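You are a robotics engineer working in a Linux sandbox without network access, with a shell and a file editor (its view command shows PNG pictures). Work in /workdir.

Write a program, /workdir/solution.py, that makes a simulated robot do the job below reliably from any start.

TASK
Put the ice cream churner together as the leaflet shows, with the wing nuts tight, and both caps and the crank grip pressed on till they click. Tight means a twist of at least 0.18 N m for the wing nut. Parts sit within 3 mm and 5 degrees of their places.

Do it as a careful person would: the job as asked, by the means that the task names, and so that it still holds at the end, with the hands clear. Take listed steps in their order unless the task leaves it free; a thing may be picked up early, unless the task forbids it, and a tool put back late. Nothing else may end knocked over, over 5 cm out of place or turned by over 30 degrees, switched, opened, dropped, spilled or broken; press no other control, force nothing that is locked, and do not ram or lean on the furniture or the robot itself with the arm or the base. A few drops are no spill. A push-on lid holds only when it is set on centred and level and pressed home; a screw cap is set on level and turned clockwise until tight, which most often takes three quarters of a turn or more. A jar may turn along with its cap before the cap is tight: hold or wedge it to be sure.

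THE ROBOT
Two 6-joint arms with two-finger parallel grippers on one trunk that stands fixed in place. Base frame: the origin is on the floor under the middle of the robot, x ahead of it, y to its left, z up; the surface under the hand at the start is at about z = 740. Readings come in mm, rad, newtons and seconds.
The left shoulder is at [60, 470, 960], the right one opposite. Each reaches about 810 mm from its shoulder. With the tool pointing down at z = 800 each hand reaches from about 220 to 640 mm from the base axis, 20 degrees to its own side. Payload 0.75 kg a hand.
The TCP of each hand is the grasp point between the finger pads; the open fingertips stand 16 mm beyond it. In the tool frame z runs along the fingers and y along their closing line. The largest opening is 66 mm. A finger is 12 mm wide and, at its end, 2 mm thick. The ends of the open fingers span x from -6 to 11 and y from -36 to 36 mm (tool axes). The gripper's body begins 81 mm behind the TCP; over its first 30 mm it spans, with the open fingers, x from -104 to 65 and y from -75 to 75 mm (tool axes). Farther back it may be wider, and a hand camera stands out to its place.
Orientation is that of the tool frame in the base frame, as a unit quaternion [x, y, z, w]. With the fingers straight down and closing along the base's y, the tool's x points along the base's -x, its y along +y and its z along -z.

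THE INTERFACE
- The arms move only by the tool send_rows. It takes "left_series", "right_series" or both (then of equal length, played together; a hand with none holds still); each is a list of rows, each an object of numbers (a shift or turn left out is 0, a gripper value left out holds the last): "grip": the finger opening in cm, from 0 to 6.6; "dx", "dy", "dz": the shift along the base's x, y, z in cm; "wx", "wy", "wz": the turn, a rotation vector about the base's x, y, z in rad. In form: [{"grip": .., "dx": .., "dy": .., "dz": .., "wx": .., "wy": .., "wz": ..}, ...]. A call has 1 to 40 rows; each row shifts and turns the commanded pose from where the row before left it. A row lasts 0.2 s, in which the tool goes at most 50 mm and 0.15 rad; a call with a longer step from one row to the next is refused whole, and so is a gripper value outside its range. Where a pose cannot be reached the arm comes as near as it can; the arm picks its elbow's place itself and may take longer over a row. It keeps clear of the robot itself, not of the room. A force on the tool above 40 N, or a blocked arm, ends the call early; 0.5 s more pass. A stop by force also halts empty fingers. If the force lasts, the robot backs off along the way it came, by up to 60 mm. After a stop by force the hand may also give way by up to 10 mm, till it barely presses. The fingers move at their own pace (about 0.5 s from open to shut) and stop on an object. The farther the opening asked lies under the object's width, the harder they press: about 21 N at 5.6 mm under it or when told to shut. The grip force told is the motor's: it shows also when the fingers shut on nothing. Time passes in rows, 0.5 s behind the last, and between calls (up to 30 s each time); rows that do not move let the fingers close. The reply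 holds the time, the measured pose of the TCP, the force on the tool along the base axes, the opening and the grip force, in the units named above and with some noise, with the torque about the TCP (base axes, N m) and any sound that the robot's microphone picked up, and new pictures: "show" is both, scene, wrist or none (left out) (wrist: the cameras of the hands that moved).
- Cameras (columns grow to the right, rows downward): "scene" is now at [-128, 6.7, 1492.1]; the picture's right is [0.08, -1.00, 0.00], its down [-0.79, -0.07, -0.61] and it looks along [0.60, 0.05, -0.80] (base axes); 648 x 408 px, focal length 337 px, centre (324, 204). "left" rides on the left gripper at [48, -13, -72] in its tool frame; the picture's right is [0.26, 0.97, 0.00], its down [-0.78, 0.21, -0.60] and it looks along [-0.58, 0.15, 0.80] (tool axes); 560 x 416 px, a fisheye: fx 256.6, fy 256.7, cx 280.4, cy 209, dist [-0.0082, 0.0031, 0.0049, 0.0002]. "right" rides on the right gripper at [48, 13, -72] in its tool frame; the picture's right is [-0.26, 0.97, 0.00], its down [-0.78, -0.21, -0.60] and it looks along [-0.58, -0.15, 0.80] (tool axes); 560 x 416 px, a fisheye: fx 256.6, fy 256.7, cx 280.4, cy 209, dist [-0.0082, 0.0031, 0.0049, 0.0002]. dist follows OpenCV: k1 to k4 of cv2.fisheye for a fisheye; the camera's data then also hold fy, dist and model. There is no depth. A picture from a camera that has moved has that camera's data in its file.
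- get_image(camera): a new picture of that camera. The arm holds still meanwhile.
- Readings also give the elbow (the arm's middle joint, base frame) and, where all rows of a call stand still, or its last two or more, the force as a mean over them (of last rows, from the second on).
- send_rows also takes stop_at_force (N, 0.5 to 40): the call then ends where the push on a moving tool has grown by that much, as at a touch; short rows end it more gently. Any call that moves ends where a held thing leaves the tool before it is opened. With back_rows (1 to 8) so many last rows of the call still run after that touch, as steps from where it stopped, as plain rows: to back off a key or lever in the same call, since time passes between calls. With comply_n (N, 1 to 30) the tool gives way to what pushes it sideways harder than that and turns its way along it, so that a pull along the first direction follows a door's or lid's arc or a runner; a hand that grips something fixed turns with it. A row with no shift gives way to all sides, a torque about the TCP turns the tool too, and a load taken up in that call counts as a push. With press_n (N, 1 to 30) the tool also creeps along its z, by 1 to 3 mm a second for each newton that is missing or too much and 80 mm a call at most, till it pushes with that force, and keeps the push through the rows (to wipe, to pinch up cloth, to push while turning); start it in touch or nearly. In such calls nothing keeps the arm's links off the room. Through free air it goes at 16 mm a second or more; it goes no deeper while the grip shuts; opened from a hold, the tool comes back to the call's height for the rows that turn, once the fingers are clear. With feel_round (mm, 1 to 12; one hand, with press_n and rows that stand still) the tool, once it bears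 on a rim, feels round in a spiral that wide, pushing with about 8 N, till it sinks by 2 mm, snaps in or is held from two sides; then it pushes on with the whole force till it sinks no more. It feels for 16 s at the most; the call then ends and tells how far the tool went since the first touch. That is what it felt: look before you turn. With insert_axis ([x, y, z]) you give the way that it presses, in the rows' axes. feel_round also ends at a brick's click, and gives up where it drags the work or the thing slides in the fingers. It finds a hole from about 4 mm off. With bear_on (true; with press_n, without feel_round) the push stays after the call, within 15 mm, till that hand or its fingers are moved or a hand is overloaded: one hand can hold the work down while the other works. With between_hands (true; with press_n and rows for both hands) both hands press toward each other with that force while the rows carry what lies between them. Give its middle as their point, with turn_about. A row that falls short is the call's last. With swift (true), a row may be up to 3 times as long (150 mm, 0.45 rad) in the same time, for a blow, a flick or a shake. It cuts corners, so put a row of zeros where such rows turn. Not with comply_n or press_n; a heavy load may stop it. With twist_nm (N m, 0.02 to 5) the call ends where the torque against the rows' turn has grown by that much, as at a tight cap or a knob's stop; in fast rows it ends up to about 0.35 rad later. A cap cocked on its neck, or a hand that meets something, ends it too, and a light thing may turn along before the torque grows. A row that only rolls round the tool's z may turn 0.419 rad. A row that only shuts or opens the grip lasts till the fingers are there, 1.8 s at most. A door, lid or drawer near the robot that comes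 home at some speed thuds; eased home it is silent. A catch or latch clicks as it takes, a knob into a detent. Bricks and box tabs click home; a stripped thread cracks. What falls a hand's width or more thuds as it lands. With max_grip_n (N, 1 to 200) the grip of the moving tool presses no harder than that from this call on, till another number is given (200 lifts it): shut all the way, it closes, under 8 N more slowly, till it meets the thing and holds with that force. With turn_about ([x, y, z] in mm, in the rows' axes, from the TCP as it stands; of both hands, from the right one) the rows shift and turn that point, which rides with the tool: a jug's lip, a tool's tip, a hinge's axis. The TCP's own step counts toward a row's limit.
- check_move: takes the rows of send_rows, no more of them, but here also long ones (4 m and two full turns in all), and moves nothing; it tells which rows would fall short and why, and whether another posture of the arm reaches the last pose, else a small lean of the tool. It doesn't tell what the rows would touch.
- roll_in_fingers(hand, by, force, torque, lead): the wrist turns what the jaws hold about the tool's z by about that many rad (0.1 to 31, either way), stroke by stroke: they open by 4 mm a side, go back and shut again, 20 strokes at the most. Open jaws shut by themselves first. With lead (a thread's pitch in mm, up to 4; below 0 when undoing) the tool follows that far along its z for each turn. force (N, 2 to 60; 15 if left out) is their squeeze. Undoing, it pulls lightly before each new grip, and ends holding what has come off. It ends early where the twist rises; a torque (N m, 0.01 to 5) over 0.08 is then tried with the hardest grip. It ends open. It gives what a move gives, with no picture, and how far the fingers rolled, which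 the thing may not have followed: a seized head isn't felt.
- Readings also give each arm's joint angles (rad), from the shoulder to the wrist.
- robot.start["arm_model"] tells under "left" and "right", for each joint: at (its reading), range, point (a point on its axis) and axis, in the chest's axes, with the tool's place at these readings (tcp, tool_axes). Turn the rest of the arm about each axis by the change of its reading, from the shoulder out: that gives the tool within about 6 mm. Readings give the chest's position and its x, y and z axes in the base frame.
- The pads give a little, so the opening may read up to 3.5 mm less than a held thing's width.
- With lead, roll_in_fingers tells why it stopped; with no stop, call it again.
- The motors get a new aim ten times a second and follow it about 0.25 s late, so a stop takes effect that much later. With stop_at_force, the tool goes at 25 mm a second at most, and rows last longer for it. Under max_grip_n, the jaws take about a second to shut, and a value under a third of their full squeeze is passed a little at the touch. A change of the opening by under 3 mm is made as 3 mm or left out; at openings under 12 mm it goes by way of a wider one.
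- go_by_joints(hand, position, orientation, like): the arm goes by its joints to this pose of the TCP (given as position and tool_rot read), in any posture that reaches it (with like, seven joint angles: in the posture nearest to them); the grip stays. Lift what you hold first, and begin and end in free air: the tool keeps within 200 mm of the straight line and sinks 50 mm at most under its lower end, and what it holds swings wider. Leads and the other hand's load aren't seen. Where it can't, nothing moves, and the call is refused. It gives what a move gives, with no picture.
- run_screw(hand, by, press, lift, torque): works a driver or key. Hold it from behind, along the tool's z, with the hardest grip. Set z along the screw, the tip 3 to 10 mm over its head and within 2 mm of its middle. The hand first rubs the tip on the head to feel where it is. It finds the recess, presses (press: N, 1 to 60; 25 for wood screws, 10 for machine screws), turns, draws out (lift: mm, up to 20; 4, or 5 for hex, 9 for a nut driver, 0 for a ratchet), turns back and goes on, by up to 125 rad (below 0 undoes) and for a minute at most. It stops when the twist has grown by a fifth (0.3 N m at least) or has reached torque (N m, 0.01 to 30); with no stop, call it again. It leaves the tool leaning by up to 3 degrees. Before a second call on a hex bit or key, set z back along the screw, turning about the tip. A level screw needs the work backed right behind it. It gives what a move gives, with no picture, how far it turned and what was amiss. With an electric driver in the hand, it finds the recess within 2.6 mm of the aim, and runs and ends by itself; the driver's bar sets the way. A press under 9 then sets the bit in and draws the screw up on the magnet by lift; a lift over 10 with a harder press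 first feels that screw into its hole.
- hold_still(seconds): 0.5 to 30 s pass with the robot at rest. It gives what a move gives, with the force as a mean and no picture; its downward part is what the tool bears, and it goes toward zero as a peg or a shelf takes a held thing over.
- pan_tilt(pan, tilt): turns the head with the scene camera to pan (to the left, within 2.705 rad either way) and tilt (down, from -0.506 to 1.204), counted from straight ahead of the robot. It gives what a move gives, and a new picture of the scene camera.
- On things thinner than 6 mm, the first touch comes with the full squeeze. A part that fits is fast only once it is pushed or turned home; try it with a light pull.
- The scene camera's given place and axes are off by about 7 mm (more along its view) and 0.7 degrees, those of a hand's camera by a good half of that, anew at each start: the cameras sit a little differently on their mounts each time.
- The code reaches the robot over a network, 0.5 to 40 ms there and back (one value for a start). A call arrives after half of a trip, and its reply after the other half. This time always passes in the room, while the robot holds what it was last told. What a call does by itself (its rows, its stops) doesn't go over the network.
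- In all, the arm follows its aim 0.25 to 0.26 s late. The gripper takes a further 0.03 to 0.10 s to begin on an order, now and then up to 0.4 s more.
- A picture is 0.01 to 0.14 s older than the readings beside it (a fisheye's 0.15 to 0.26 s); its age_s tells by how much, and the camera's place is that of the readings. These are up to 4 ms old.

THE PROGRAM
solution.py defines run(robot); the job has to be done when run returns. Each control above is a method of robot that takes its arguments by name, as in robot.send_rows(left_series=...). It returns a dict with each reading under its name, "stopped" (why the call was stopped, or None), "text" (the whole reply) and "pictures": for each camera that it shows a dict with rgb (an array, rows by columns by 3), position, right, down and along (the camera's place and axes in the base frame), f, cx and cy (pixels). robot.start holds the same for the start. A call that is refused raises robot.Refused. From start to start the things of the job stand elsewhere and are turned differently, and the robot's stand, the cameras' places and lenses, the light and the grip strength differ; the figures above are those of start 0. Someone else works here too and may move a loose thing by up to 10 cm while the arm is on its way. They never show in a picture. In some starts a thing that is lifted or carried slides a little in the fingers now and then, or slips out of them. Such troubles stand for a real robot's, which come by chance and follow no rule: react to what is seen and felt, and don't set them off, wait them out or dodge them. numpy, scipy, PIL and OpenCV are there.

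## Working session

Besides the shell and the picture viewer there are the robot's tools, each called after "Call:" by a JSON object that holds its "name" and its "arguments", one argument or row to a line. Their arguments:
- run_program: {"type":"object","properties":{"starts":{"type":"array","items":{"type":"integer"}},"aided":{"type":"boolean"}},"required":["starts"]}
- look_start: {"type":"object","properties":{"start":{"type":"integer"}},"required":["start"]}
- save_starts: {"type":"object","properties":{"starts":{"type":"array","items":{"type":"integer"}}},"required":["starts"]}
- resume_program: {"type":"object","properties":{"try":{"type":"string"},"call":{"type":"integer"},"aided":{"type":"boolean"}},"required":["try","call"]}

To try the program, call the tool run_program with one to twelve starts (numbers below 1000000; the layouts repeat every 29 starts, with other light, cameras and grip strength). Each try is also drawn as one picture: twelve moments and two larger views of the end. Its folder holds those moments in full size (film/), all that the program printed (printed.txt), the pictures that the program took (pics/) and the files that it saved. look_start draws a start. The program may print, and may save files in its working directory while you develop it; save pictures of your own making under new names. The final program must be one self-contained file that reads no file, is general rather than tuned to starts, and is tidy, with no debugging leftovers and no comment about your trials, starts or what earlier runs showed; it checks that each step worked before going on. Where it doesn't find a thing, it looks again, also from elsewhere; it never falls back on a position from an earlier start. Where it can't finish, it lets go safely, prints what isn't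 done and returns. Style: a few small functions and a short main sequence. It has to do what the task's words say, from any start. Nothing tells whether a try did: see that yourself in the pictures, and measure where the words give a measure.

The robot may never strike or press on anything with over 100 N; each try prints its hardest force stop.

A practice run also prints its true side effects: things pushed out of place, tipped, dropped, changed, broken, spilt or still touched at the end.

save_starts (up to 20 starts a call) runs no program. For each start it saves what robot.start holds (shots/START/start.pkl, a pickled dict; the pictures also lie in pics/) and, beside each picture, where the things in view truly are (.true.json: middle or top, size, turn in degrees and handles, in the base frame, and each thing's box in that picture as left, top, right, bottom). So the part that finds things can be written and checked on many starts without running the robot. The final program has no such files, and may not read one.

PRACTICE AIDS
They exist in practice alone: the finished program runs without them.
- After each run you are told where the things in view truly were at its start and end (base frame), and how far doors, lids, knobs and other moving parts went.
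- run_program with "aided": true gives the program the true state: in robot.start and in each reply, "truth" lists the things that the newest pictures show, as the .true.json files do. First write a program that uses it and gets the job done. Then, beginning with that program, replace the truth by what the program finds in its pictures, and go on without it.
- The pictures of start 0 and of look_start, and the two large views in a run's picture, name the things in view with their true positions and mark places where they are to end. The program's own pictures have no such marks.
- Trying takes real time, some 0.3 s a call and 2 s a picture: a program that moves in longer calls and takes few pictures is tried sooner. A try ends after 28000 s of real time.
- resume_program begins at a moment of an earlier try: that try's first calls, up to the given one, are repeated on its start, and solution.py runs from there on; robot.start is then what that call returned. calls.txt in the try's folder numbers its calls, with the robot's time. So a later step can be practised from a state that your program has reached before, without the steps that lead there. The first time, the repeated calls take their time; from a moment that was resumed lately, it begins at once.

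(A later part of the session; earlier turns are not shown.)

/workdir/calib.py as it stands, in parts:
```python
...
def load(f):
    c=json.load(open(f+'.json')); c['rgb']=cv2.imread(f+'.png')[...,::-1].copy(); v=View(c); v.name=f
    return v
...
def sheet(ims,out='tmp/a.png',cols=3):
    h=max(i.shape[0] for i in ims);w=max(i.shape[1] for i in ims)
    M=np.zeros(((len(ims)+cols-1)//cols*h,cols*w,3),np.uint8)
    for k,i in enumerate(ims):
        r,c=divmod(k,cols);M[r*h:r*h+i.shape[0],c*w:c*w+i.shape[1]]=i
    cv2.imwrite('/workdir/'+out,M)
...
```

```bash
cd /workdir && cat src/geom.py src/shapes.py src/view.py src/fit.py
```

```text
from functools import cache

import cv2
import numpy as np
from scipy.spatial import ConvexHull
from scipy.spatial.transform import Rotation

X, Y, Z = np.eye(3)
TABLE = 740.0


# ---------------------------------------------------------------- geometry

def unit(v):
    return v / np.maximum(np.linalg.norm(v, axis=-1, keepdims=True), 1e-9)


def norm(v):
    return float(np.linalg.norm(v))


def wrap(angle, period=2 * np.pi):
    return (angle + period / 2) % period - period / 2


def frame(at=(0, 0, 0), turn=(0, 0, 0)):
    """A pose (4 by 4) from a place and a rotation vector or matrix."""
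    pose = np.eye(4)
    turn = np.asarray(turn, float)
    pose[:3, :3] = turn if turn.ndim == 2 else cv2.Rodrigues(turn)[0]
    pose[:3, 3] = at
    return pose


def turned(axis, angle):
    return frame(turn=axis * angle)


def inv(pose):
    return frame(-pose[:3, :3].T @ pose[:3, 3], pose[:3, :3].T)


def apply(pose, points):
    return np.asarray(points, float) @ pose[:3, :3].T + pose[:3, 3]


def rotvec(pose):
    return Rotation.from_matrix(pose[:3, :3]).as_rotvec()


def yaw_of(pose):
    return np.arctan2(pose[1, 0], pose[0, 0])


def lean_of(pose):
    return np.arccos(np.clip(pose[2, 2], -1, 1))


def upright(x, y, yaw=0.0, z=TABLE):
    return frame((x, y, z), Z * yaw)


def nudged(pose, step):
    """The pose shifted by step[:3] and turned about its own origin by step[3:]."""
    return frame(pose[:3, 3] + step[:3], frame(turn=step[3:])[:3, :3] @ pose[:3, :3])


def gap(a, b):
    """The step that nudges pose a onto pose b."""
    return np.r_[b[:3, 3] - a[:3, 3], rotvec(b @ inv(a))]


def polar(radius, angles):
    return np.stack([radius * np.cos(angles), radius * np.sin(angles)], -1)


def circle(radius, count=32, at=(0, 0)):
    return polar(radius, np.arange(count) * 2 * np.pi / count) + at
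from geom import *


# ---------------------------------------------------------------- shapes

class Solid:
    """An outline that is either swept along z or spun about z, with its edges."""

    CELL = 0.25

    def __init__(self, outline, heights=None, place=np.eye(4), hollow=False):
        self.outline, self.heights, self.place = np.array(outline, float), heights, place
        self.hollow, self.raster = hollow, None
        side = unit(np.roll(self.outline, -1, 0) - self.outline)
        normals = side[:, ::-1] * (1, -1)
        ends, faces, sharp = self.swept(normals) if heights else self.spun(normals)
        self.ends, self.faces, self.sharp = apply(place, ends), faces @ place[:3, :3].T, sharp

    def swept(self, normals):
        low, high = (np.c_[self.outline, np.full(len(normals), z)] for z in self.heights)
        out = np.c_[normals, np.zeros(len(normals))]
        before, up = np.roll(out, 1, 0), np.tile(Z, (len(out), 1))
        ends = [(high, np.roll(high, -1, 0)), (low, np.roll(low, -1, 0)), (low, high)]
        faces = [(out, up), (out, -up), (out, before)]
        sharp = np.r_[np.ones(2 * len(out), bool), (out * before).sum(1) < 0.85]
        keep = len(out) if self.heights[0] == self.heights[1] else None
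        return (np.concatenate(ends, 1).swapaxes(0, 1)[:keep],
                np.concatenate([(up, up)] if keep else faces, 1).swapaxes(0, 1), sharp[:keep])

    def spun(self, normals, count=48):
        angles = np.arange(count) * 2 * np.pi / count
        half = np.pi / count

        def ring(point, shift=0.0):
            return np.c_[polar(point[0], angles + shift), np.full(count, point[1])]

        ends, faces, sharp = [], [], []
        for i, (a, b) in enumerate(zip(self.outline, np.roll(self.outline, -1, 0))):
            if a[0] > 0:
                ends.append((ring(a), ring(a, 2 * half)))
                faces.append((ring(normals[i], half), ring(normals[i - 1], half)))
                sharp += [normals[i] @ normals[i - 1] < 0.85] * count
            if a[0] + b[0] > 0 and abs(normals[i, 0]) > 0.1:
                ends.append((ring(a), ring(b)))
                faces.append((ring(normals[i], half), ring(normals[i], -half)))
                sharp += [False] * count
        return (np.concatenate(ends, 1).swapaxes(0, 1), np.concatenate(faces, 1).swapaxes(0, 1),
                np.array(sharp))

    def holds(self, points):
        """Which of the points lie inside."""
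        corner = self.outline.min(0) - 1
        if self.raster is None:
            cells = np.round((self.outline - corner) / self.CELL).astype(np.int32)
            self.raster = cv2.fillPoly(np.zeros(cells.max(0)[::-1] + 3, np.uint8), [cells], 1) > 0
        p = apply(inv(self.place), points)
        flat = p[..., :2] if self.heights else np.stack([np.hypot(p[..., 0], p[..., 1]), p[..., 2]], -1)
        cell = np.clip((flat - corner) / self.CELL + 0.5, 0, np.array(self.raster.shape[::-1]) - 1).astype(int)
        inside = self.raster[cell[..., 1], cell[..., 0]]
        if self.heights:
            inside &= (p[..., 2] > self.heights[0]) & (p[..., 2] < self.heights[1])
        return inside

    def blocks(self, points, eye):
        """Which of the points it hides from the eye."""
        low, high = self.ends.min((0, 1)), self.ends.max((0, 1))
        rays = unit(eye - points) + 1e-9
        a, b = (low - points) / rays, (high - points) / rays
        near, far = np.maximum(np.minimum(a, b).max(1), 1.5), np.maximum(a, b).min(1)
        hit = far > near
        if hit.any():
            steps = np.linspace(near[hit], far[hit], int(np.clip((far - near).max() / 1.0, 8, 120)))
            hit[hit] = self.holds(points[hit] + steps[..., None] * rays[hit]).any(0)
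        return hit


class Hull(Solid):
    """The convex solid around some corners."""

    def __init__(self, corners):
        hull = ConvexHull(corners)
        self.planes, normals = hull.equations, hull.equations[:, :3]
        pairs = [(i, j, np.delete(hull.simplices[i], k)) for i, near in enumerate(hull.neighbors)
                 for k, j in enumerate(near) if i < j and normals[i] @ normals[j] < 0.999]
        self.ends = np.array([hull.points[ends] for _, _, ends in pairs])
        self.faces = np.array([normals[[i, j]] for i, j, _ in pairs])
        self.sharp = self.faces.prod(1).sum(1) < 0.85

    def holds(self, points):
        return (points @ self.planes[:, :3].T + self.planes[:, 3] < 0).all(-1)


def spun(*profile, at=(0, 0)):
    """A turned piece from (radius, height) corners, outside upward first."""
    return Solid(profile, place=frame((*at, 0)))


def rod(radius, low, high, at=(0, 0), tip=0.0):
    top = [(radius, high - tip), (radius - tip, high)] if tip else [(radius, high)]
    return spun((0, low), (radius, low), *top, (0, high), at=at)


def box(x0, x1, y0, y1, z0, z1, place=np.eye(4)):
    return Solid([(x0, y0), (x1, y0), (x1, y1), (x0, y1)], (z0, z1), place)


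def mark(outline, z):
    """A line on an upward face, such as the rim of a hole."""
    return Solid(outline, (z, z))


class Shape:
    """Solids that make up one thing, with points strewn along their edges."""

    def __init__(self, *solids, spacing=1.5):
        self.solids = solids
        self.ends, faces, sharp = (np.concatenate([getattr(s, key) for s in solids])
                                   for key in ("ends", "faces", "sharp"))
        lengths = np.linalg.norm(self.ends[:, 1] - self.ends[:, 0], axis=1)
        counts = np.ceil(lengths / spacing).astype(int)
        self.edge = edge = np.repeat(np.arange(len(counts)), counts)
        self.share = (np.arange(len(edge)) - (np.cumsum(counts) - counts)[edge] + 0.5) / counts[edge]
        along = (self.ends[:, 1] - self.ends[:, 0])[edge]
        self.points = self.ends[edge, 0] + along * self.share[:, None]
        self.pieces = along / counts[edge, None]
        self.faces, self.sharp = faces[edge], sharp[edge]

    def blocks(self, points, eye):
        hidden = np.zeros(len(points), bool)
        for solid in self.solids:
            hidden[~hidden] = solid.blocks(points[~hidden], eye)
        return hidden

    def showing(self, eye):
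        """The indices of the edge points that face the eye."""
        facing = np.einsum("nkj,nj->nk", self.faces, eye - self.points) > 0
        return np.flatnonzero(np.where(self.sharp, facing.any(1), facing[:, 0] != facing[:, 1]))
from shapes import *


# ---------------------------------------------------------------- pictures

class View:
    """One picture, with its lens and the pose of its camera."""

    def __init__(self, picture, pose=None):
        self.rgb = picture["rgb"]
        self.focal = np.array([picture["f"], picture.get("fy", picture["f"])])
        self.centre = np.array([picture["cx"], picture["cy"]]) - 0.5
        self.dist = picture.get("dist")
        axes = Rotation.from_matrix(np.array([picture[k] for k in ("right", "down", "along")]).T)
        self.pose = frame(picture["position"], axes.as_matrix()) if pose is None else pose
        self.tone = cv2.GaussianBlur(np.sqrt(self.rgb.astype(np.float32) + 8), (0, 0), 0.6)
        self.clear = np.ones(self.rgb.shape[:2], np.uint8)
        if self.dist is not None:
            self.clear = cv2.circle(self.clear * 0, tuple(self.centre.astype(int)), 272, 1, -1)

    def bend(self, angle):
        return angle * (1 + sum(k * angle ** (2 * i + 2) for i, k in enumerate(self.dist)))

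    def pixels(self, points):
        p = apply(inv(self.pose), points)
        if self.dist is None:
            return p[..., :2] / np.maximum(p[..., 2:], 1e-3) * self.focal + self.centre
        side = np.maximum(np.hypot(p[..., :1], p[..., 1:2]), 1e-9)
        return p[..., :2] / side * self.bend(np.arctan2(side, p[..., 2:])) * self.focal + self.centre

    def rays(self, pixels):
        p = (np.asarray(pixels, float) - self.centre) / self.focal
        side = np.maximum(np.linalg.norm(p, axis=-1, keepdims=True), 1e-9)
        angle = np.arctan(side) if self.dist is None else side * side / self.bend(side)
        return np.concatenate([p / side * np.sin(angle), np.cos(angle)], -1) @ self.pose[:3, :3].T

    def on_level(self, pixels, z):
        """Where these pixels meet the level plane at height z."""
        rays = self.rays(pixels)
        return self.pose[:3, 3] + rays * (z - self.pose[2, 3]) / np.minimum(rays[..., 2:], -0.02)


def sample(image, pixels):
    spots = np.float32(pixels).reshape(-1, pixels.shape[-2], 2)
    values = cv2.remap(image, spots, None, cv2.INTER_LINEAR, borderMode=cv2.BORDER_CONSTANT)
    return values.reshape(pixels.shape[:-1] + image.shape[2:])


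def visible_edges(view, shape, pose, others=(), most=500):
    """The indices of the edge points of a posed shape that the view shows."""
    eye = apply(inv(pose), view.pose[:3, 3])
    index = shape.showing(eye)
    index = index[sample(view.clear, view.pixels(apply(pose, shape.points[index]))) > 0] if len(index) else index
    index = index[::1 + len(index) // (2 * most)]
    for other, place in [(shape, pose), *others]:
        there = inv(place) @ pose
        lifted = shape.points[index] + 0.45 * unit(shape.faces[index].sum(1))
        index = index[~other.blocks(apply(there, lifted), apply(there, eye))]
    return index[::1 + len(index) // most]


def across(view, points, pieces):
    """Pixels of edge points, the directions across their edges and the pixel lengths they stand for."""
    pixels = view.pixels(points)
    along = view.pixels(points + pieces) - pixels
    return pixels, unit(along)[:, ::-1] * (1, -1), np.linalg.norm(along, axis=1)


def contrast(view, pixels, normals, reach, step=0.5):
    """How sharply the picture changes across each edge, at offsets from -reach to reach."""
    offsets = np.arange(-reach - step, reach + 1.5 * step, step)
    line = pixels[:, None] + normals[:, None] * offsets[:, None]
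    side = normals[:, None, ::-1] * (1, -1)
    tones = sum(sample(view.tone, line + side * s) for s in (-1.2, 0, 1.2)) / 3
    slope = np.linalg.norm(tones[:, 2:] - tones[:, :-2], axis=2) / (2 * step)
    return offsets[1:-1], slope * (sample(view.clear, line[:, 1:-1]) > 0)
from view import *


# ---------------------------------------------------------------- fitting shapes to pictures

BINS = 8


def edge_maps(view):
    """Edge strength by direction, at the blurs 4, 2 and 1 px."""
    if not hasattr(view, "maps"):
        gx, gy = (cv2.Sobel(view.tone, -1, i, 1 - i) / 8 for i in (1, 0))
        xx, xy, yy = (gx * gx).sum(2), (gx * gy).sum(2), (gy * gy).sum(2)
        strength = np.sqrt(xx + yy) + 1e-6
        layers = []
        for c, s in polar(1, np.arange(BINS) * np.pi / BINS):
            aligned = np.float32((c * c * xx + 2 * c * s * xy + s * s * yy) / strength ** 2) ** 4
            layers.append(aligned * strength ** 2 / (strength ** 2 + 0.15) * view.clear)
        sharp = np.stack(layers, -1)
        view.maps = {1: sharp - 0.5 * cv2.blur(sharp, (9, 9))}
        for blur in (2, 4):
            wide = cv2.dilate(view.maps[1], np.ones((blur + 1, blur + 1)))
            view.maps[blur] = cv2.GaussianBlur(wide, (0, 0), blur * 0.6)
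    return view.maps


class Trace:
    """The visible edge points of a posed shape, and how their pixels move with the pose."""

    def __init__(self, view, shape, pose, others=(), most=400):
        self.view, self.index = view, visible_edges(view, shape, pose, others, most)
        self.local, self.pieces = shape.points[self.index], shape.pieces[self.index]
        self.move_to(pose)

    def move_to(self, pose):
        points = apply(pose, self.local)
        self.pixels, self.normals, lengths = across(self.view, points, self.pieces @ pose[:3, :3].T)
        self.weights = np.minimum(lengths, 2 * np.median(lengths) if len(lengths) else 1)
        self.weights /= self.weights.sum() + 1e-9
        arms = points - pose[:3, 3]
        shifts = np.array([np.broadcast_to(e, arms.shape) for e in (X, Y, Z)] + [np.cross(e, arms) for e in (X, Y, Z)])
        self.motion = (self.view.pixels(points + 1e-3 * shifts) - self.pixels) / 1e-3
        self.slopes = np.einsum("knj,nj->nk", self.motion, self.normals)

    def scores(self, steps, blur):
        """How well the edges lie on the picture's after each of these steps."""
        maps = edge_maps(self.view)[blur]
        spots = np.float32(steps) @ np.float32(self.motion.reshape(6, -1)) + np.float32(self.pixels.ravel() + 0.5)
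        columns = np.clip(spots[:, 0::2], 0, maps.shape[1] - 1).astype(np.int32)
        rows = np.clip(spots[:, 1::2], 0, maps.shape[0] - 1).astype(np.int32)
        bins = np.round(np.arctan2(self.normals[:, 1], self.normals[:, 0]) * BINS / np.pi).astype(np.int32) % BINS
        return maps.take((rows * maps.shape[1] + columns) * BINS + bins) @ np.float32(self.weights)

    def misfits(self, reach):
        """For each point the offset of the nearest good edge, and the trust in it."""
        offsets, slope = contrast(self.view, self.pixels, self.normals, reach + 1)
        a, b, c = slope[:, :-2], slope[:, 1:-1], slope[:, 2:]
        places = offsets[1:-1] + 0.25 * (a - c) / np.minimum(a - 2 * b + c, -1e-6)
        trust = ((b > a) & (b >= c)) * b ** 2 / (b ** 2 + 0.1) / (1 + (2 * places / reach) ** 2) ** 2
        best = np.arange(len(trust)), trust.argmax(1)
        return places[best], trust[best]


def search(traces, spread, offset, rng):
    """The step within the spread that lays the edges best, by a population that narrows down."""
    stiffness = sum((t.slopes @ spread).T * t.weights @ (t.slopes @ spread) for t in traces) / len(traces)
    reach = np.sqrt(np.trace(stiffness))
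    crowd = rng.standard_normal((int(np.clip(reach * 250, 600, 4000)), spread.shape[1])) * 1.2 - offset
    crowd[0] = 0
    for blur, jitter in ((4, 2.5), (4, 1.5), (2, 1.2), (2, 0.8), (1, 0.6), (1, 0.3))[0 if reach > 4 else 2:]:
        merit = sum(t.scores(crowd @ spread.T, blur) for t in traces) * 100 - ((crowd + offset) ** 2).sum(1) / 2
        best = crowd[np.argsort(-merit)[:len(crowd) // 12]]
        shape = np.linalg.cholesky(np.linalg.inv(stiffness / jitter ** 2 + 4 * np.eye(len(stiffness))))
        crowd = np.r_[best, np.repeat(best, 10, 0) + rng.standard_normal((10 * len(best), len(shape))) @ shape.T]
    return crowd[0]


class Fit:
    """The pose of a shape as one or more views show it.

    The spread says how far the guess may be off: six deviations, or the columns of a matrix.
    """

    def __init__(self, views, shape, guess, spread, others=(), wide=True):
        views = views if isinstance(views, list) else [views]
        spread = np.diag(spread)[:, np.array(spread) > 0] if np.ndim(spread) == 1 else spread
        self.pose, self.score, self.seen, self.known = guess, 0.0, 0, np.zeros((6, 6))
        offset, rng = np.zeros(spread.shape[1]), np.random.default_rng(0)
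        for reaches in ((), (), (2.5, 2), (1.5, 1.2, 1.2))[0 if wide else 2:]:
            traces = [t for t in (Trace(v, shape, self.pose, others) for v in views) if len(t.index) > 11]
            if not traces:
                return
            if not reaches:
                offset = offset + search(traces, spread, offset, rng)
                self.pose = nudged(guess, spread @ offset)
            for reach in reaches:
                offset = offset + self.refine(traces, spread, offset, reach)
                self.pose = nudged(guess, spread @ offset)
                for trace in traces:
                    trace.move_to(self.pose)
        self.score = np.mean([t.misfits(2.0)[1] @ t.weights for t in traces])
        self.seen, self.strain = sum(len(t.index) for t in traces), norm(offset)

    def refine(self, traces, spread, offset, reach):
        self.known, pull = np.zeros((6, 6)), np.zeros(6)
        for trace in traces:
            misfit, trust = trace.misfits(reach)
            weighted = trace.slopes.T * trust * trace.weights * 300
            self.known += weighted @ trace.slopes
            pull += weighted @ misfit
        return np.linalg.solve(spread.T @ self.known @ spread + np.eye(len(offset)), spread.T @ pull - offset)


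def camera_spread(view, pose, shift, swing):
    """The spread of a thing's seeming pose when the camera's own is unsure."""
    arm = pose[:3, 3] - view.pose[:3, 3]
    return np.array([np.r_[e * shift, 0, 0, 0] for e in (X, Y, Z)]
                    + [np.r_[np.cross(e, arm), e] * swing for e in (X, Y, Z)]).T
```

```bash
cd /workdir && cat src/kine.py src/hand.py src/parts.py src/arm.py solution.py
```

```text
from geom import *


# ---------------------------------------------------------------- kinematics

SIDES = {"left": 1, "right": -1}
UPPER, FORE, HAND = np.array([59.55, 0, 300]), 300.0, 199.75
LOWEST = np.array([-2.6, -1.5, 0.40, -2.0, 0.22, -2.95])
HIGHEST = np.array([2.6, 1.2, 2.9, 2.0, 2.1, 2.95])


def shoulder(side):
    return np.array([60, 470 * SIDES[side], 960.0])


def links(side, q):
    """The frames of the six joints and of the tool."""
    steps = ((shoulder(side), Z, q[0]), (0 * X, Y, q[1]), (UPPER, Y, q[2] - np.pi / 2), (0 * X, X, q[3]),
             (FORE * X, Y, q[4]), (0 * X, X, q[5]), (HAND * X, Y, np.pi / 2))
    frames = [np.eye(4)]
    for at, axis, angle in steps:
        frames.append(frames[-1] @ frame(at, axis * angle))
    return frames[1:]


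def forward(side, q):
    return links(side, q)[-1]


def jacobian(side, q):
    *joints, tool = links(side, q)
    axes = [joint[:3, i] for joint, i in zip(joints, (2, 1, 1, 0, 1, 0))]
    return np.array([np.r_[np.cross(a, tool[:3, 3] - j[:3, 3]), a] for a, j in zip(axes, joints)]).T


def backward(side, tools):
    """The joint angles for one tool pose or an array of them, with the elbow up and the wrist bent down."""
    x, y, z = np.moveaxis(tools[..., :3, 3] - HAND * tools[..., :3, 2] - shoulder(side), -1, 0)
    upper, crank, span = norm(UPPER), np.arctan2(UPPER[0], UPPER[2]), np.sqrt(x * x + y * y + z * z)
    lift = np.arccos(np.clip((upper ** 2 + span ** 2 - FORE ** 2) / (2 * upper * span), -1, 1))
    fold = np.arccos(np.clip((upper ** 2 + FORE ** 2 - span ** 2) / (2 * upper * FORE), -1, 1))
    q = [np.arctan2(y, x), np.arctan2(np.hypot(x, y), z) - lift - crank, np.pi - fold + crank]
    c0, s0, c, s = np.cos(q[0]), np.sin(q[0]), np.sin(q[1] + q[2]), -np.cos(q[1] + q[2])
    forearm = np.moveaxis([[c0 * c, s0 * c, -s], [-s0, c0, 0 * s], [c0 * s, s0 * s, c]], (0, 1), (-2, -1))
    m = forearm @ tools[..., :3, :3]
    return np.stack(q + [np.arctan2(m[..., 1, 2], -m[..., 2, 2]), np.arccos(np.clip(m[..., 0, 2], -1, 1)),
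                         np.arctan2(m[..., 0, 1], -m[..., 0, 0])], -1)


def leeway(q):
    """How far a posture is from the nearest joint limit (rad, below zero if beyond it)."""
    return np.minimum(q - LOWEST, HIGHEST - q).min(-1)


def tool_pose(at, heading, tilt=0.0, roll=0.0):
    """The tool pointing down, tilted toward the heading, then rolled about its own axis."""
    return frame(at, Z * heading) @ turned(Y, np.pi - tilt) @ turned(Z, roll)


def heading_to(side, point):
    return np.arctan2(point[1] - shoulder(side)[1], point[0] - shoulder(side)[0])
from shapes import *
from kine import *


# ---------------------------------------------------------------- the hand (tool frame)

PINCH = np.array([2.7, 0, 13.0])
WEDGE = [(7.6, 0, 16.7), (-2.1, 0, 16.5), (-27.4, 6.9, -53.2), (17.2, 5.6, -35), (7.6, 1.7, 16.7),
         (-2.1, 1.7, 16.5), (17.7, 24.7, -35), (-27.4, 24, -53.2)]
KNUCKLE = [(x, y, z) for y in (6, 26.5) for x, z in
           ((17.5, -36), (24, -45), (25.5, -52), (22, -58), (18, -81), (-22, -81), (-27.4, -56))]


def camera_mount(side):
    s = SIDES[side]
    axes = np.array([[0.2565 * s, 0.9666, 0], [-0.7757, 0.2057 * s, -0.5966], [-0.5766, 0.1531 * s, 0.8025]])
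    return frame((48.3, -12.8 * s, -72.1), Rotation.from_matrix(axes.T).as_matrix())


def both_fingers(corners, opening):
    return [(np.array(corners) + Y * opening / 2) * (1, s, 1) for s in (1, -1)]


@cache
def fingers(opening, piece=tuple(WEDGE)):
    return Shape(*[Hull(corners) for corners in both_fingers(piece, opening)], spacing=1.2)


def mask_fingers(view, mount, opening):
    """Marks the pixels that show the fingers as not clear."""
    for piece in (WEDGE, KNUCKLE):
        points = fingers(round(opening), tuple(piece)).points
        for finger in (points[points[:, 1] >= 0], points[points[:, 1] <= 0]):
            pixels = view.pixels(apply(view.pose @ inv(mount), finger))
            outline = cv2.convexHull(np.int32(np.round(pixels)))
            cv2.polylines(cv2.fillConvexPoly(view.clear, outline, 0), [outline], True, 0, 5)
from shapes import *


# ---------------------------------------------------------------- the parts (mm, each standing as it is fitted)

POST, POST_TOP, TUB_FLOOR = 90.0, 150.0, 8.0
AXLE, CRANK = np.array([0, -55.4]), np.array([29.0, 0])


def pin(radius, low, high, at=(0, 0), taper=4.0):
    return spun((0, low), (radius, low), (radius, high - taper), (0.45 * radius, high), (0, high), at=at)


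def teeth(count, tip, root, phase=0.0):
    flank = [(root, 2.1), ((root + tip) / 2, 1.8), (tip, 0.8)]
    corners = [(r, -w) for r, w in flank] + flank[::-1]
    return [polar(r, phase + 2 * np.pi * k / count + w / r) for k in range(count) for r, w in corners]


def square(half):
    return [(half, half), (-half, half), (-half, -half), (half, -half)]


def quarters(count=4):
    return [turned(Z, 2 * np.pi * k / count) for k in range(count)]


ARC = np.radians(np.linspace(-39.5, 39.5, 13))
WING = [(6.9, 2.6), (13, 6), (17, 16.2), (14.9, 20), (9.8, 19), (5.8, 11.8)]
SHAPES = {
    "tub": Shape(
        spun((0, 0), (78, 0), (78, 13), (78.6, 13), (78.6, 23), (78, 23), (78, 64.5), (78.6, 64.5), (78.6, 74.5),
             (78, 74.5), (78, 89.5), (69.7, 89.5), (69.7, 8), (0, 8)),
        spun((43, 8), (45, 8), (45, 16), (43, 16)),
        *[box(51, 69.7, -1.8, 1.8, 8, 68.5, turn) for turn in quarters()],
        *[box(78, 100, -11, 11, 49, 85.5, turn) for turn in quarters(2)],
        *[rod(7, 85.5, POST_TOP, (x, 0)) for x in (POST, -POST)],
        *[pin(2.9, POST_TOP, 166, (x, 0), 2.5) for x in (POST, -POST)], spacing=2.5),
    "pack": Shape(Solid(np.r_[polar(67, ARC), polar(46, ARC[::-1])], (0, 96)), rod(5, 96, 99, (56.4, 0)), spacing=2),
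    "can": Shape(spun((0, 0), (42, 0), (42, 115), (41, 115), (41, 1.5), (0, 1.5)), spacing=2),
    "dasher": Shape(
        rod(5, 0, 141), Solid(square(3), (141, 160)), pin(2.5, 160, 172, taper=2),
        *[box(31, 38, -1.75, 1.75, 0, 96, turn) for turn in quarters()],
        *[box(5, 31, -1.75, 1.75, z, z + 7, turn) for turn in quarters() for z in (0, 44.5, 89)]),
    "lid": Shape(spun((5.4, 0), (40, 0), (40, 6), (44, 6), (44, 10), (12.7, 10), (12.7, 26), (5.4, 26))),
    "bridge": Shape(
        Solid([(-103, 17), (-103, -17), (-15, -17), (-15, -69.5), (15, -69.5), (15, -17), (103, -17), (103, 17)],
              (0, 8)),
        rod(8, 8, 9, AXLE), pin(4, 9, 38, AXLE), mark(circle(5.4), 8),
        *[mark(circle(3.4, at=(x, 0)), 8) for x in (POST, -POST)], spacing=1.2),
    "large gear": Shape(Solid(teeth(32, 42, 36.9, np.pi / 32), (0, 8)), rod(10.5, 8, 20), mark(circle(4.2), 20),
                        pin(2.9, 8, 28, CRANK), spacing=1.2),
    "small gear": Shape(Solid(teeth(12, 17, 12), (0, 8)), rod(9.5, 8, 20), mark(square(3.2), 20), spacing=0.8),
    "nut": Shape(spun((3.9, 0), (7.4, 0), (6.1, 11.2), (3.9, 11.2)),
                 *[Solid(WING, (-1.6, 1.6), turn @ turned(X, np.pi / 2)) for turn in quarters(2)], spacing=0.7),
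    "grip": Shape(spun((3, 0), (9.5, 0), (9.5, 43), (7.5, 45), (0, 45), (0, 20), (3, 20)), spacing=1),
    "black cap": Shape(rod(8.8, 0, 16, tip=2), spacing=0.8),
    "white cap": Shape(rod(7.5, 0, 16, tip=2), spacing=0.8),
}
from fit import *
from hand import *


# ---------------------------------------------------------------- one arm

STICKING = np.array([4.4, 11, 8, 3.5, 1.5, 6.5]) * 1e-3
OPEN = 66.0


def read_joints(reply, side):
    """The joint angles, sharpened with the finer reading of the tool's place."""
    q = np.array(reply[side + "_joint angles"])[[0, 1, 3, 4, 5, 6]]
    q = q * np.where([1, 0, 0, 1, 0, 1], -SIDES[side], 1)
    tool = frame(reply[side + "_position"], Rotation.from_quat(reply[side + "_tool_rot"]).as_matrix())
    weights = np.repeat([20, 1700], 3)
    system = np.r_[jacobian(side, q) * weights[:, None], np.eye(6) * 1500]
    return q + np.linalg.lstsq(system, np.r_[gap(forward(side, q), tool) * weights, np.zeros(6)], rcond=None)[0]


def eased(count):
    return (1 - np.cos(np.arange(1, count + 1) * np.pi / count)) / 2


class Arm:
    """Moves one arm by its true tool pose, making up for its joints' offsets, sag and friction."""

    def __init__(self, robot, side):
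        self.robot, self.side = robot, side
        self.offsets, self.base, self.mount = np.zeros(6), np.eye(4), camera_mount(side)
        self.trim = np.zeros(6)
        self.note(robot.start)
        self.resync()

    def note(self, reply):
        self.reply, self.q, self.opening = reply, read_joints(reply, self.side), reply[self.side + "_opening"]
        self.stopped = reply.get("stopped")
        if self.stopped:
            self.aim = self.q

    def resync(self):
        """Makes the commanded pose a known one again."""
        self.aim = self.q + self.sag(self.q)
        tool = forward(self.side, self.aim)
        self.note(self.robot.go_by_joints(hand=self.side, position=list(tool[:3, 3]),
                                          orientation=list(Rotation.from_matrix(tool[:3, :3]).as_quat())))

    def pose(self, q):
        return self.base @ forward(self.side, q + self.offsets)

    def angles(self, tools):
        return backward(self.side, inv(self.base) @ tools) - self.offsets

    @property
    def tool(self):
        return self.pose(self.q)

    def sag(self, q):
        reach = UPPER[2] * np.sin(q[1]) + UPPER[0] * np.cos(q[1])
        return self.trim - np.array([0, 10 + reach / 20, 10, 0, 3, 0]) * 1e-3

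    def send(self, aims, grip=None, **options):
        poses = [forward(self.side, q) for q in [self.aim, *aims]]
        rows = [dict(zip(("dx", "dy", "dz", "wx", "wy", "wz"), gap(a, b) * np.repeat([0.1, 1], 3)))
                for a, b in zip(poses, poses[1:])]
        if grip is not None:
            rows[0]["grip"] = np.clip(grip, 0, OPEN) / 10
        for start in range(0, len(rows), 40):
            self.aim = aims[:start + 40][-1]
            self.note(self.robot.send_rows(**{self.side + "_series": rows[start:start + 40]}, **options))
            if self.stopped:
                break

    def follow(self, path, **options):
        """Goes through the postures, leading each joint by its friction, and ends with the joints slack."""
        aims, at, way = [], self.q, np.zeros(6)
        for q in path:
            moves = abs(q - at) > 3e-3
            way, at = np.where(moves, np.sign(q - at), way), np.where(moves, q, at)
            aims.append(q + self.sag(q) + way * STICKING)
        self.send(aims + [aims[-1], path[-1] + self.sag(path[-1])], **options)

    def alight(self, tool, within=0.8, tries=4):
        """Comes down exactly on a tool pose: every joint arrives moving, so that its friction is known."""
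        goal = self.angles(tool)
        moves = jacobian(self.side, goal + self.offsets)[:3]
        rise = np.array([5, 0, -8, 0, 0, 6]) * 1e-3
        rise[[1, 3, 4]] = np.linalg.solve(moves[:, [1, 3, 4]], 8 * Z - moves @ rise)
        lead = np.sign(rise) * STICKING
        for _ in range(tries):
            end = goal + self.sag(goal) - lead
            self.send([end + (rise + 2 * lead) * share for share in (1.3, 1.3, 0.9, 0.6, 0.35, 0.2, 0.1, 0)])
            miss = gap(self.tool, tool)
            if self.stopped:
                return
            self.trim += np.clip(goal - self.q, -0.015, 0.015) * 0.5
            if norm(miss[:3] * (1, 1, 0.4)) < within:
                return

    def glide(self, goal, **options):
        """Goes to a posture by the joints."""
        poses = [forward(self.side, self.q + (goal - self.q) * k / 8) for k in range(9)]
        steps = np.array([gap(a, b) for a, b in zip(poses, poses[1:])]).reshape(8, 2, 3)
        count = int((np.linalg.norm(steps, axis=2) * 8 / (24, 0.075)).max()) + 2
        self.follow([self.q + (goal - self.q) * share for share in eased(count)], **options)

    def slide(self, tool, pace=12.0, **options):
        """Goes straight to a tool pose, by about pace mm a row."""
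        start = self.tool
        step = gap(start, tool)
        count = int(max(norm(step[:3]) / pace, norm(step[3:]) / 0.06)) + 1
        self.follow([self.angles(nudged(start, step * share)) for share in eased(count)], **options)

    def look(self):
        self.send([self.aim], show="wrist")
        view = View(self.reply["pictures"][self.side], self.tool @ self.mount)
        mask_fingers(view, self.mount, self.opening)
        view.arm, view.q, view.tool = self, self.q, self.tool
        return view

    def over(self, heading, radius, height, tilt=0.0, roll=0.0, aside=0.0):
        """The posture that holds the tool so far out from the shoulder; headings count away from the middle."""
        s = SIDES[self.side]
        at = (*(shoulder(self.side)[:2] + polar(radius, heading * s)), height)
        return self.angles(tool_pose(at, (heading + aside) * s, tilt, roll * s))

    def park(self):
        self.glide(self.over(0.3, 260, 1080))
import sys; sys.path.insert(0,'/workdir/src')
from arm import *
import pickle
np.set_printoptions(precision=2,suppress=True,linewidth=170)
SURVEY = [(0.15, 290, 1000, 0, -0.3, 0), (0.05, 420, 1030, 0.35, 0.5, 0), (-0.45, 440, 1010, 0.35, 1.2, -0.9), (-0.5, 340, 980, 0, 2.5, 0),
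          (-0.75, 520, 1040, 0.5, 0, 0), (-0.85, 450, 990, 0.35, -1.3, 1.2), (-1.1, 500, 980, 0.15, -0.4, 0), (-0.7, 360, 1020, 0.25, -2.4, -1.4)]
def run(robot):
    arms=[Arm(robot,s) for s in SIDES]; log=[]
    for a in arms: a.park()
    log.append(('scene',None,0,robot.pan_tilt(pan=0,tilt=.9)['pictures']['scene']))
    for a in arms:
        for p in SURVEY:
            a.glide(a.over(*p)); v=a.look(); log.append((a.side,a.q,a.opening,a.reply['pictures'][a.side]))
            if a.stopped: print(a.stopped)
        a.park()
    pickle.dump(log,open('log.pkl','wb'))
if __name__=='__main__':
    a=Arm.__new__(Arm); a.side='left'; a.offsets=np.zeros(6); a.base=np.eye(4)
    for p in SURVEY: print(a.over(*p),a.pose(a.over(*p))[:3,3])
```

```bash
cd /workdir && cat calib.py tru.py layouts.py t4.py t5.py mont.py; ls runs; ls runs/015_start0 runs/015_start0/pics | head -40; cat runs/015_start0/printed.txt | head -60
```

```text
"""dev: fit model parameters and poses over several pictures"""
import sys; sys.path.insert(0,'/workdir/src')
from fit import *
import json, pickle
from scipy.optimize import least_squares
np.set_printoptions(precision=2,suppress=True,linewidth=170)
def load(f):
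    c=json.load(open(f+'.json')); c['rgb']=cv2.imread(f+'.png')[...,::-1].copy(); v=View(c); v.name=f
    return v
def mask_dark(v):
    g=v.rgb.astype(int); m=((g.max(2)<85)&(g.max(2)-g.min(2)<14)).astype(np.uint8)
    m=cv2.morphologyEx(m,cv2.MORPH_OPEN,np.ones((3,3)))
    n,l=cv2.connectedComponents(m); keep=np.isin(l,[i for i in set(l[330:,:].ravel()) if i])
    v.clear[cv2.dilate(keep.astype(np.uint8),np.ones((7,7)))>0]=0
def draw(v,items,scale=3,crop=True,pad=15,size=None):
    pts=[v.pixels(apply(p,s.points[visible_edges(v,s,p,[o for o in items if o[0] is not s],3000)])) for s,p in items]
    A=np.concatenate(pts)
    if crop and len(A):
        c=(A.min(0)+A.max(0))/2; r=(A.max(0)-A.min(0)).max()/2+pad; lo=c-r
        size=size or int(2*r*scale); scale=size/(2*r); wh=(size,size)
    else: lo=np.zeros(2); wh=(int(v.rgb.shape[1]*scale),int(v.rgb.shape[0]*scale))
    M=np.array([[scale,0,-lo[0]*scale],[0,scale,-lo[1]*scale]])
    im=cv2.warpAffine(v.rgb[...,::-1].copy(),M,wh,flags=cv2.INTER_CUBIC)
    for P,col in zip(pts,[(255,0,255),(0,255,255),(0,255,0),(255,255,0),(0,0,255)]*5):
        for p in P: cv2.circle(im,tuple(np.round((p-lo)*scale*16).astype(int)),14,col,-1,cv2.LINE_AA,4)
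    return im
def sheet(ims,out='tmp/a.png',cols=3):
    h=max(i.shape[0] for i in ims);w=max(i.shape[1] for i in ims)
    M=np.zeros(((len(ims)+cols-1)//cols*h,cols*w,3),np.uint8)
    for k,i in enumerate(ims):
        r,c=divmod(k,cols);M[r*h:r*h+i.shape[0],c*w:c*w+i.shape[1]]=i
    cv2.imwrite('/workdir/'+out,M)
def matches(v,shape,pose,reach,most=900):
    idx=visible_edges(v,shape,pose,(),most)
    px,n,l=across(v,apply(pose,shape.points[idx]),shape.pieces[idx]@pose[:3,:3].T)
    off,g=contrast(v,px,n,reach+1,0.25)
    peak=(g[:,1:-1]>g[:,:-2])&(g[:,1:-1]>=g[:,2:])&(g[:,1:-1]>0.15)
    sc=peak*np.minimum(g[:,1:-1],1.0)**.7*np.exp(-0.5*(off[1:-1]/(reach*.6))**2)
    k=sc.argmax(1)+1; ok=sc.max(1)>0.03; i=np.arange(len(k))
    a,b,c=g[i,k-1],g[i,k],g[i,k+1]; d=off[k]+0.25*0.5*(a-c)/np.minimum(a-2*b+c,-1e-6)
    return idx[ok],(px+n*d[:,None])[ok],n[ok],np.sqrt(np.minimum(b,1.0))[ok]
def bundle(build,par,free,views,poses,reaches=(8,5,3,2,1.5,1.5),prior=(30,30,30,.1,.1,.1),psig=3.):
    par=dict(par); poses=list(poses); p0=list(poses); prior=np.array(prior)
    for reach in reaches:
        sh=build(**par); M=[matches(v,sh,p,reach) for v,p in zip(views,poses)]
        D=[]
        for k in free:
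            s2=build(**{**par,k:par[k]+1e-2}); D.append((s2.ends-sh.ends)/1e-2)
        D=np.array(D).reshape(len(free),*sh.ends.shape)
        def res(x):
            E=sh.ends+np.tensordot(x[:len(free)],D,1); out=[]
            for j,(v,p,(idx,t,n,w)) in enumerate(zip(views,poses,M)):
                e=sh.edge[idx]; P=E[e,0]+(E[e,1]-E[e,0])*sh.share[idx,None]
                q=nudged(p,x[len(free)+6*j:][:6])
                out.append(((v.pixels(apply(q,P))-t)*n).sum(1)*w); out.append(gap(p0[j],q)/prior)
            return np.concatenate(out+[x[:len(free)]/psig])
        r=least_squares(res,np.zeros(len(free)+6*len(views)),loss='cauchy',f_scale=reach/4,x_scale='jac',max_nfev=12)
        for i,k in enumerate(free): par[k]+=r.x[i]
        poses=[nudged(p,r.x[len(free)+6*j:][:6]) for j,p in enumerate(poses)]
    print('med res',np.median(np.abs(r.fun)),{k:round(float(par[k]),2) for k in free})
    return par,poses
import inspect
def defaults(f): return {k:p.default for k,p in inspect.signature(f).parameters.items()}
DEG=np.array([1,1,1,57.3,57.3,57.3])
"""dev: poses of the things from a truth list"""
import sys; sys.path.insert(0,'/workdir/src')
from parts import *
NAMES={'churn tub':'tub','cold pack':'pack','churn can':'can','churn dasher':'dasher','churn lid':'lid','churn bridge':'bridge','small gear':'small gear','large gear':'large gear','wing nut':'nut','white shaft cap':'white cap','black axle cap':'black cap','wooden crank grip':'grip','wooden rest':'rest'}
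def true_pose(t):
    k=NAMES.get(t['name']); 
    if k not in SHAPES: return k,None
    P=SHAPES[k].ends.reshape(-1,3); c=(P.min(0)+P.max(0))/2
    return k,frame(t['centre'],Z*np.radians(t['yaw']))@turned(X,np.radians(t.get('tilt',0)))@frame(-c)
import json,collections,numpy as np
def layout(s):
    th={}
    for c in ['scene','left','right']:
        for t in json.load(open(f'/workdir/shots/{s%29}/pics/000_{c}.true.json'))['things']:
            th[(t['name'],tuple(t['centre']))]=t
    return list(th.values())
if __name__=='__main__':
    import cv2
    D=collections.defaultdict(list)
    M=np.full((5*330,6*460,3),255,np.uint8)
    col={'churn tub':(20,80,160),'cold pack':(255,100,0),'churn can':(120,120,120),'churn dasher':(200,0,200),'churn lid':(200,200,0),'churn bridge':(0,0,255),'small gear':(0,180,220),'large gear':(0,180,220),'wing nut':(0,150,0),'white shaft cap':(180,180,180),'black axle cap':(0,0,0),'wooden crank grip':(20,80,160),'wooden rest':(0,255,0)}
    for s in range(29):
        r,c=divmod(s,6); im=M[r*330:r*330+330,c*460:c*460+460]
        P=lambda x,y:(int(230-y*.3),int(310-x*.3))
        cv2.putText(im,str(s),(5,20),0,.7,(0,0,0),2); cv2.rectangle(im,(0,0),(459,329),(0,0,0),1)
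        for sy in(470,-470): cv2.circle(im,P(60,sy),int(585*.3),(200,200,200),1)
        for t in layout(s):
            x,y,z=t['centre']; dl=np.hypot(x-60,y-470); dr=np.hypot(x-60,y+470)
            D[t['name']].append((int(min(dl,dr)),s,'L' if dl<dr else 'R'))
            a=np.radians(t['yaw']); sx,sy=t['size'][:2]
            if t['name']=='wooden crank grip': sx=45
            if t['name']=='churn tub':
                cv2.circle(im,P(x,y),int(78*.3),col[t['name']],2); sy=20
            if sx==sy: cv2.circle(im,P(x,y),max(2,int(sx*.15)),col[t['name']],-1)
            else:
                pts=[P(x+i*sx/2*np.cos(a)-j*sy/2*np.sin(a),y+i*sx/2*np.sin(a)+j*sy/2*np.cos(a)) for i,j in[(1,1),(1,-1),(-1,-1),(-1,1)]]
                cv2.fillPoly(im,[np.array(pts)],col[t['name']])
    cv2.imwrite('tmp/a.png',cv2.resize(M,None,fx=.72,fy=.72,interpolation=cv2.INTER_AREA))
    for n,l in D.items():
        l.sort(reverse=True); print(n,'L:',sum(x[2]=='L' for x in l),'of',len(l),[x for x in l if x[0]>575],'min',l[-1])
from calib import *
from tru import *
from layouts import layout
from kine import *
T=[true_pose(t) for t in layout(5)]
T=[(k,p) for k,p in T if p is not None and k not in('grip',)]
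for k,p in T:
    if k!='bridge' and k!='nut': p[2,3]=740
    print(k,p[:3,3])
class Scene:
    def __init__(s,T):
        s.T=T
        s.points=np.concatenate([apply(p,SHAPES[k].points) for k,p in T]); s.pieces=np.concatenate([SHAPES[k].pieces@p[:3,:3].T for k,p in T])
        s.faces=np.concatenate([SHAPES[k].faces@p[:3,:3].T for k,p in T]); s.sharp=np.concatenate([SHAPES[k].sharp for k,p in T])
        s.owner=np.concatenate([[i]*len(SHAPES[k].points) for i,(k,p) in enumerate(T)])
    showing=Shape.showing
    def blocks(s,pts,eye):
        h=np.zeros(len(pts),bool)
        for k,p in s.T: h[~h]=SHAPES[k].blocks(apply(inv(p),pts[~h]),apply(inv(p),eye))
        return h
S=Scene([t for t in T if t[0] not in('dasher','nut')])
if __name__=='__main__':
  out={}
  for run in('5','34'):
    L=[l for l in pickle.load(open(f'runs/009_start{run}/log.pkl','rb')) if l['kind']=='pic' and l['tag']=='tour']
    I=[]
    for side in('left','right'):
        err=[]
        for l in L:
            if l['side']!=side: continue
            v=View(l['pic']); mask_dark(v)
            e=np.median(err,0) if len(err)>2 else np.zeros(6)
            G=v.pose@inv(nudged(v.pose,e))
            f=Fit(v,S,G,camera_spread(v,G,6,.05 if len(err)<3 else .025))
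            f=Fit(v,S,f.pose,camera_spread(v,f.pose,6,.025),wide=False)
            true=inv(f.pose)@v.pose; g=gap(v.pose,true)
            if f.score>.4: err.append(g)
            print(run,side,'%.2f'%f.score,g*DEG,l['q'])
            out.setdefault((run,side),[]).append(dict(q=l['q'],aim=l['aim'],read=v.pose,true=true,score=f.score))
  pickle.dump(out,open('tmp/tour.pkl','wb'))
from calib import *
from kine import *
D=pickle.load(open('tmp/tour.pkl','rb'))
def mount(side):
    s=SIDES[side]
    return frame((48.3,-12.8*s,-72.1),Rotation.from_matrix(np.array([[.2565*s,.9666,0],[-.7757,.2057*s,-.5966],[-.5766,.1531*s,.8025]]).T).as_matrix())
def torques(side,q,load=0):
    F=links(side,q); J=F[:6]; axes=[j[:3,i] for j,i in zip(J,(2,1,1,0,1,0))]
    ms=[(1,.8,apply(F[1],(20,0,200))),(2,.32,apply(F[2],(105,0,0))),(3,.41,apply(F[3],(250,0,0))),(4,.115,apply(F[4],(46,0,0))),(5,.6,apply(F[6],(-25,0,-140)))]
    return np.array([sum(np.cross(p-J[i][:3,3],[0,0,-9.81e-3*m])@axes[i] for k,m,p in ms if k>=i) for i in range(6)])
def feats(side,d,kinds):
    q=d['q']; J=jacobian(side,q); T=forward(side,q); C=d['read']
    sh=lambda A,o:np.r_[A[:3]+np.cross(A[3:].T,C[:3,3]-o).T,A[3:]]
    Jc=sh(J,T[:3,3]); cols=[]; tau=torques(side,q)
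    for k in kinds:
        if k=='off': cols.append(Jc[:,:5])
        if k=='mount': cols.append(np.kron(np.eye(2),T[:3,:3]))
        if k=='flex': cols.append((Jc*tau)[:,1:])
        if k=='flex2': cols.append((Jc*tau)[:,1:3])
        if k=='base': cols.append(sh(np.eye(6),shoulder(side))[:,:5])
        if k=='gain': cols.append(Jc*(q-q0))
        if k=='sgn': cols.append((Jc*np.sign(d['aim']-q)))
        if k=='sgt': cols.append((Jc*np.tanh(tau/.02))[:,[3,5]])
        if k=='len':
            F=links(side,q); cols.append(np.array([np.r_[F[1][:3,2],0,0,0],np.r_[F[2][:3,0],0,0,0]]).T)
        if k=='sin': cols.append(np.c_[Jc*np.sin(q),Jc*np.cos(q)])
    return np.concatenate(cols,1),Jc
if __name__=='__main__':
  for key,L in D.items():
    side=key[1]; q0=np.mean([d['q'] for d in L],0); print(key)
    for kinds in (['off','mount'],['off','mount','base'],['off','mount','flex'],['off','mount','gain'],['off','mount','sgn'],['off','mount','len'],['off','mount','flex','sgt'],['off','mount','flex','base','len']):
        W=np.array([1,1,1,250,250,250.])
        A=np.concatenate([feats(side,d,kinds)[0]*W[:,None] for d in L]); b=np.concatenate([gap(d['read'],d['true'])*W for d in L])
        x=np.linalg.lstsq(A,b,rcond=None)[0]; r=(b-A@x).reshape(-1,6)/W*DEG
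        print('  ',kinds,r.std(0),'\n      off',x[:5]*57.3,'mount',x[5:11]*DEG,'rest',x[11:]*57.3)
import sys,cv2,numpy as np
# usage: mont.py out cols scale files...
out,cols,sc=sys.argv[1],int(sys.argv[2]),float(sys.argv[3])
ims=[cv2.imread(f) for f in sys.argv[4:]]
h=max(i.shape[0] for i in ims);w=max(i.shape[1] for i in ims)
rows=(len(ims)+cols-1)//cols
M=np.zeros((rows*h,cols*w,3),np.uint8)
for k,i in enumerate(ims):
    r,c=divmod(k,cols);M[r*h:r*h+i.shape[0],c*w:c*w+i.shape[1]]=i
    cv2.putText(M,sys.argv[4+k][-22:-4],(c*w+4,r*h+14),0,0.45,(0,255,255),1)
cv2.imwrite(out,cv2.resize(M,None,fx=sc,fy=sc,interpolation=cv2.INTER_CUBIC if sc>1 else cv2.INTER_AREA))
002_start1
004_start0
005_start0
006_start5
007_start5
008_start5
009_start34
009_start5
010_start0
011_start0
012_start0
013_start0
014_start0
015_start0
015_start1
015_start10
015_start11
015_start13
015_start2
015_start3
015_start4
015_start6
015_start7
015_start8
015_start9
runs/015_start0:
calls.txt
film
film.png
log.pkl
pics
printed.txt
solution.py

runs/015_start0/pics:
000_left.json
000_left.png
000_right.json
000_right.png
000_scene.json
000_scene.png
007_scene.json
007_scene.png
009_left.json
009_left.png
012_left.json
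012_left.png
015_left.json
015_left.png
017_left.json
017_left.png
020_left.json
020_left.png
023_left.json
023_left.png
026_left.json
026_left.png
028_left.json
028_left.png
033_right.json
033_right.png
035_right.json
035_right.png
039_right.json
039_right.png
```

View /workdir/start0/pics/000_scene.png

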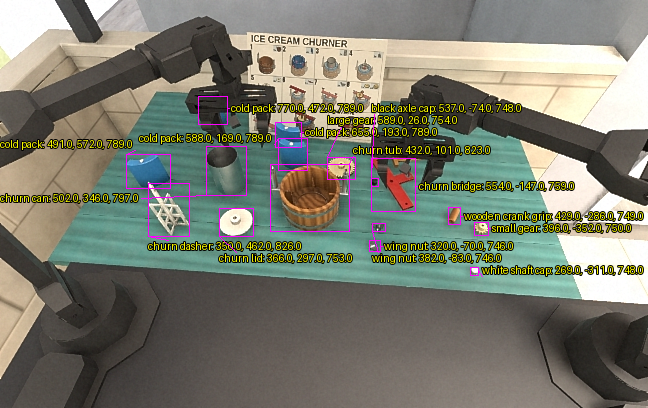

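```bash
cd /workdir && cat > surv.py <<'E'
"""dev: load survey logs"""
from calib import *
from arm import *
from parts import *
from layouts import layout
from tru import true_pose
def survey(s,run='015'):
    return pickle.load(open(f'/workdir/runs/{run}_start{s}/log.pkl','rb'))
if __name__=='__main__':
    L=survey(int(sys.argv[1]))
    sheet([cv2.resize(l[3]['rgb'][...,::-1],(420,312),interpolation=cv2.INTER_AREA) for l in L[1:]],cols=4)
    cv2.imwrite('tmp/b.png',cv2.resize(L[0][3]['rgb'][...,::-1],None,fx=2,fy=2,interpolation=cv2.INTER_CUBIC))
E
python surv.py 13
```

```text
(no output)
```

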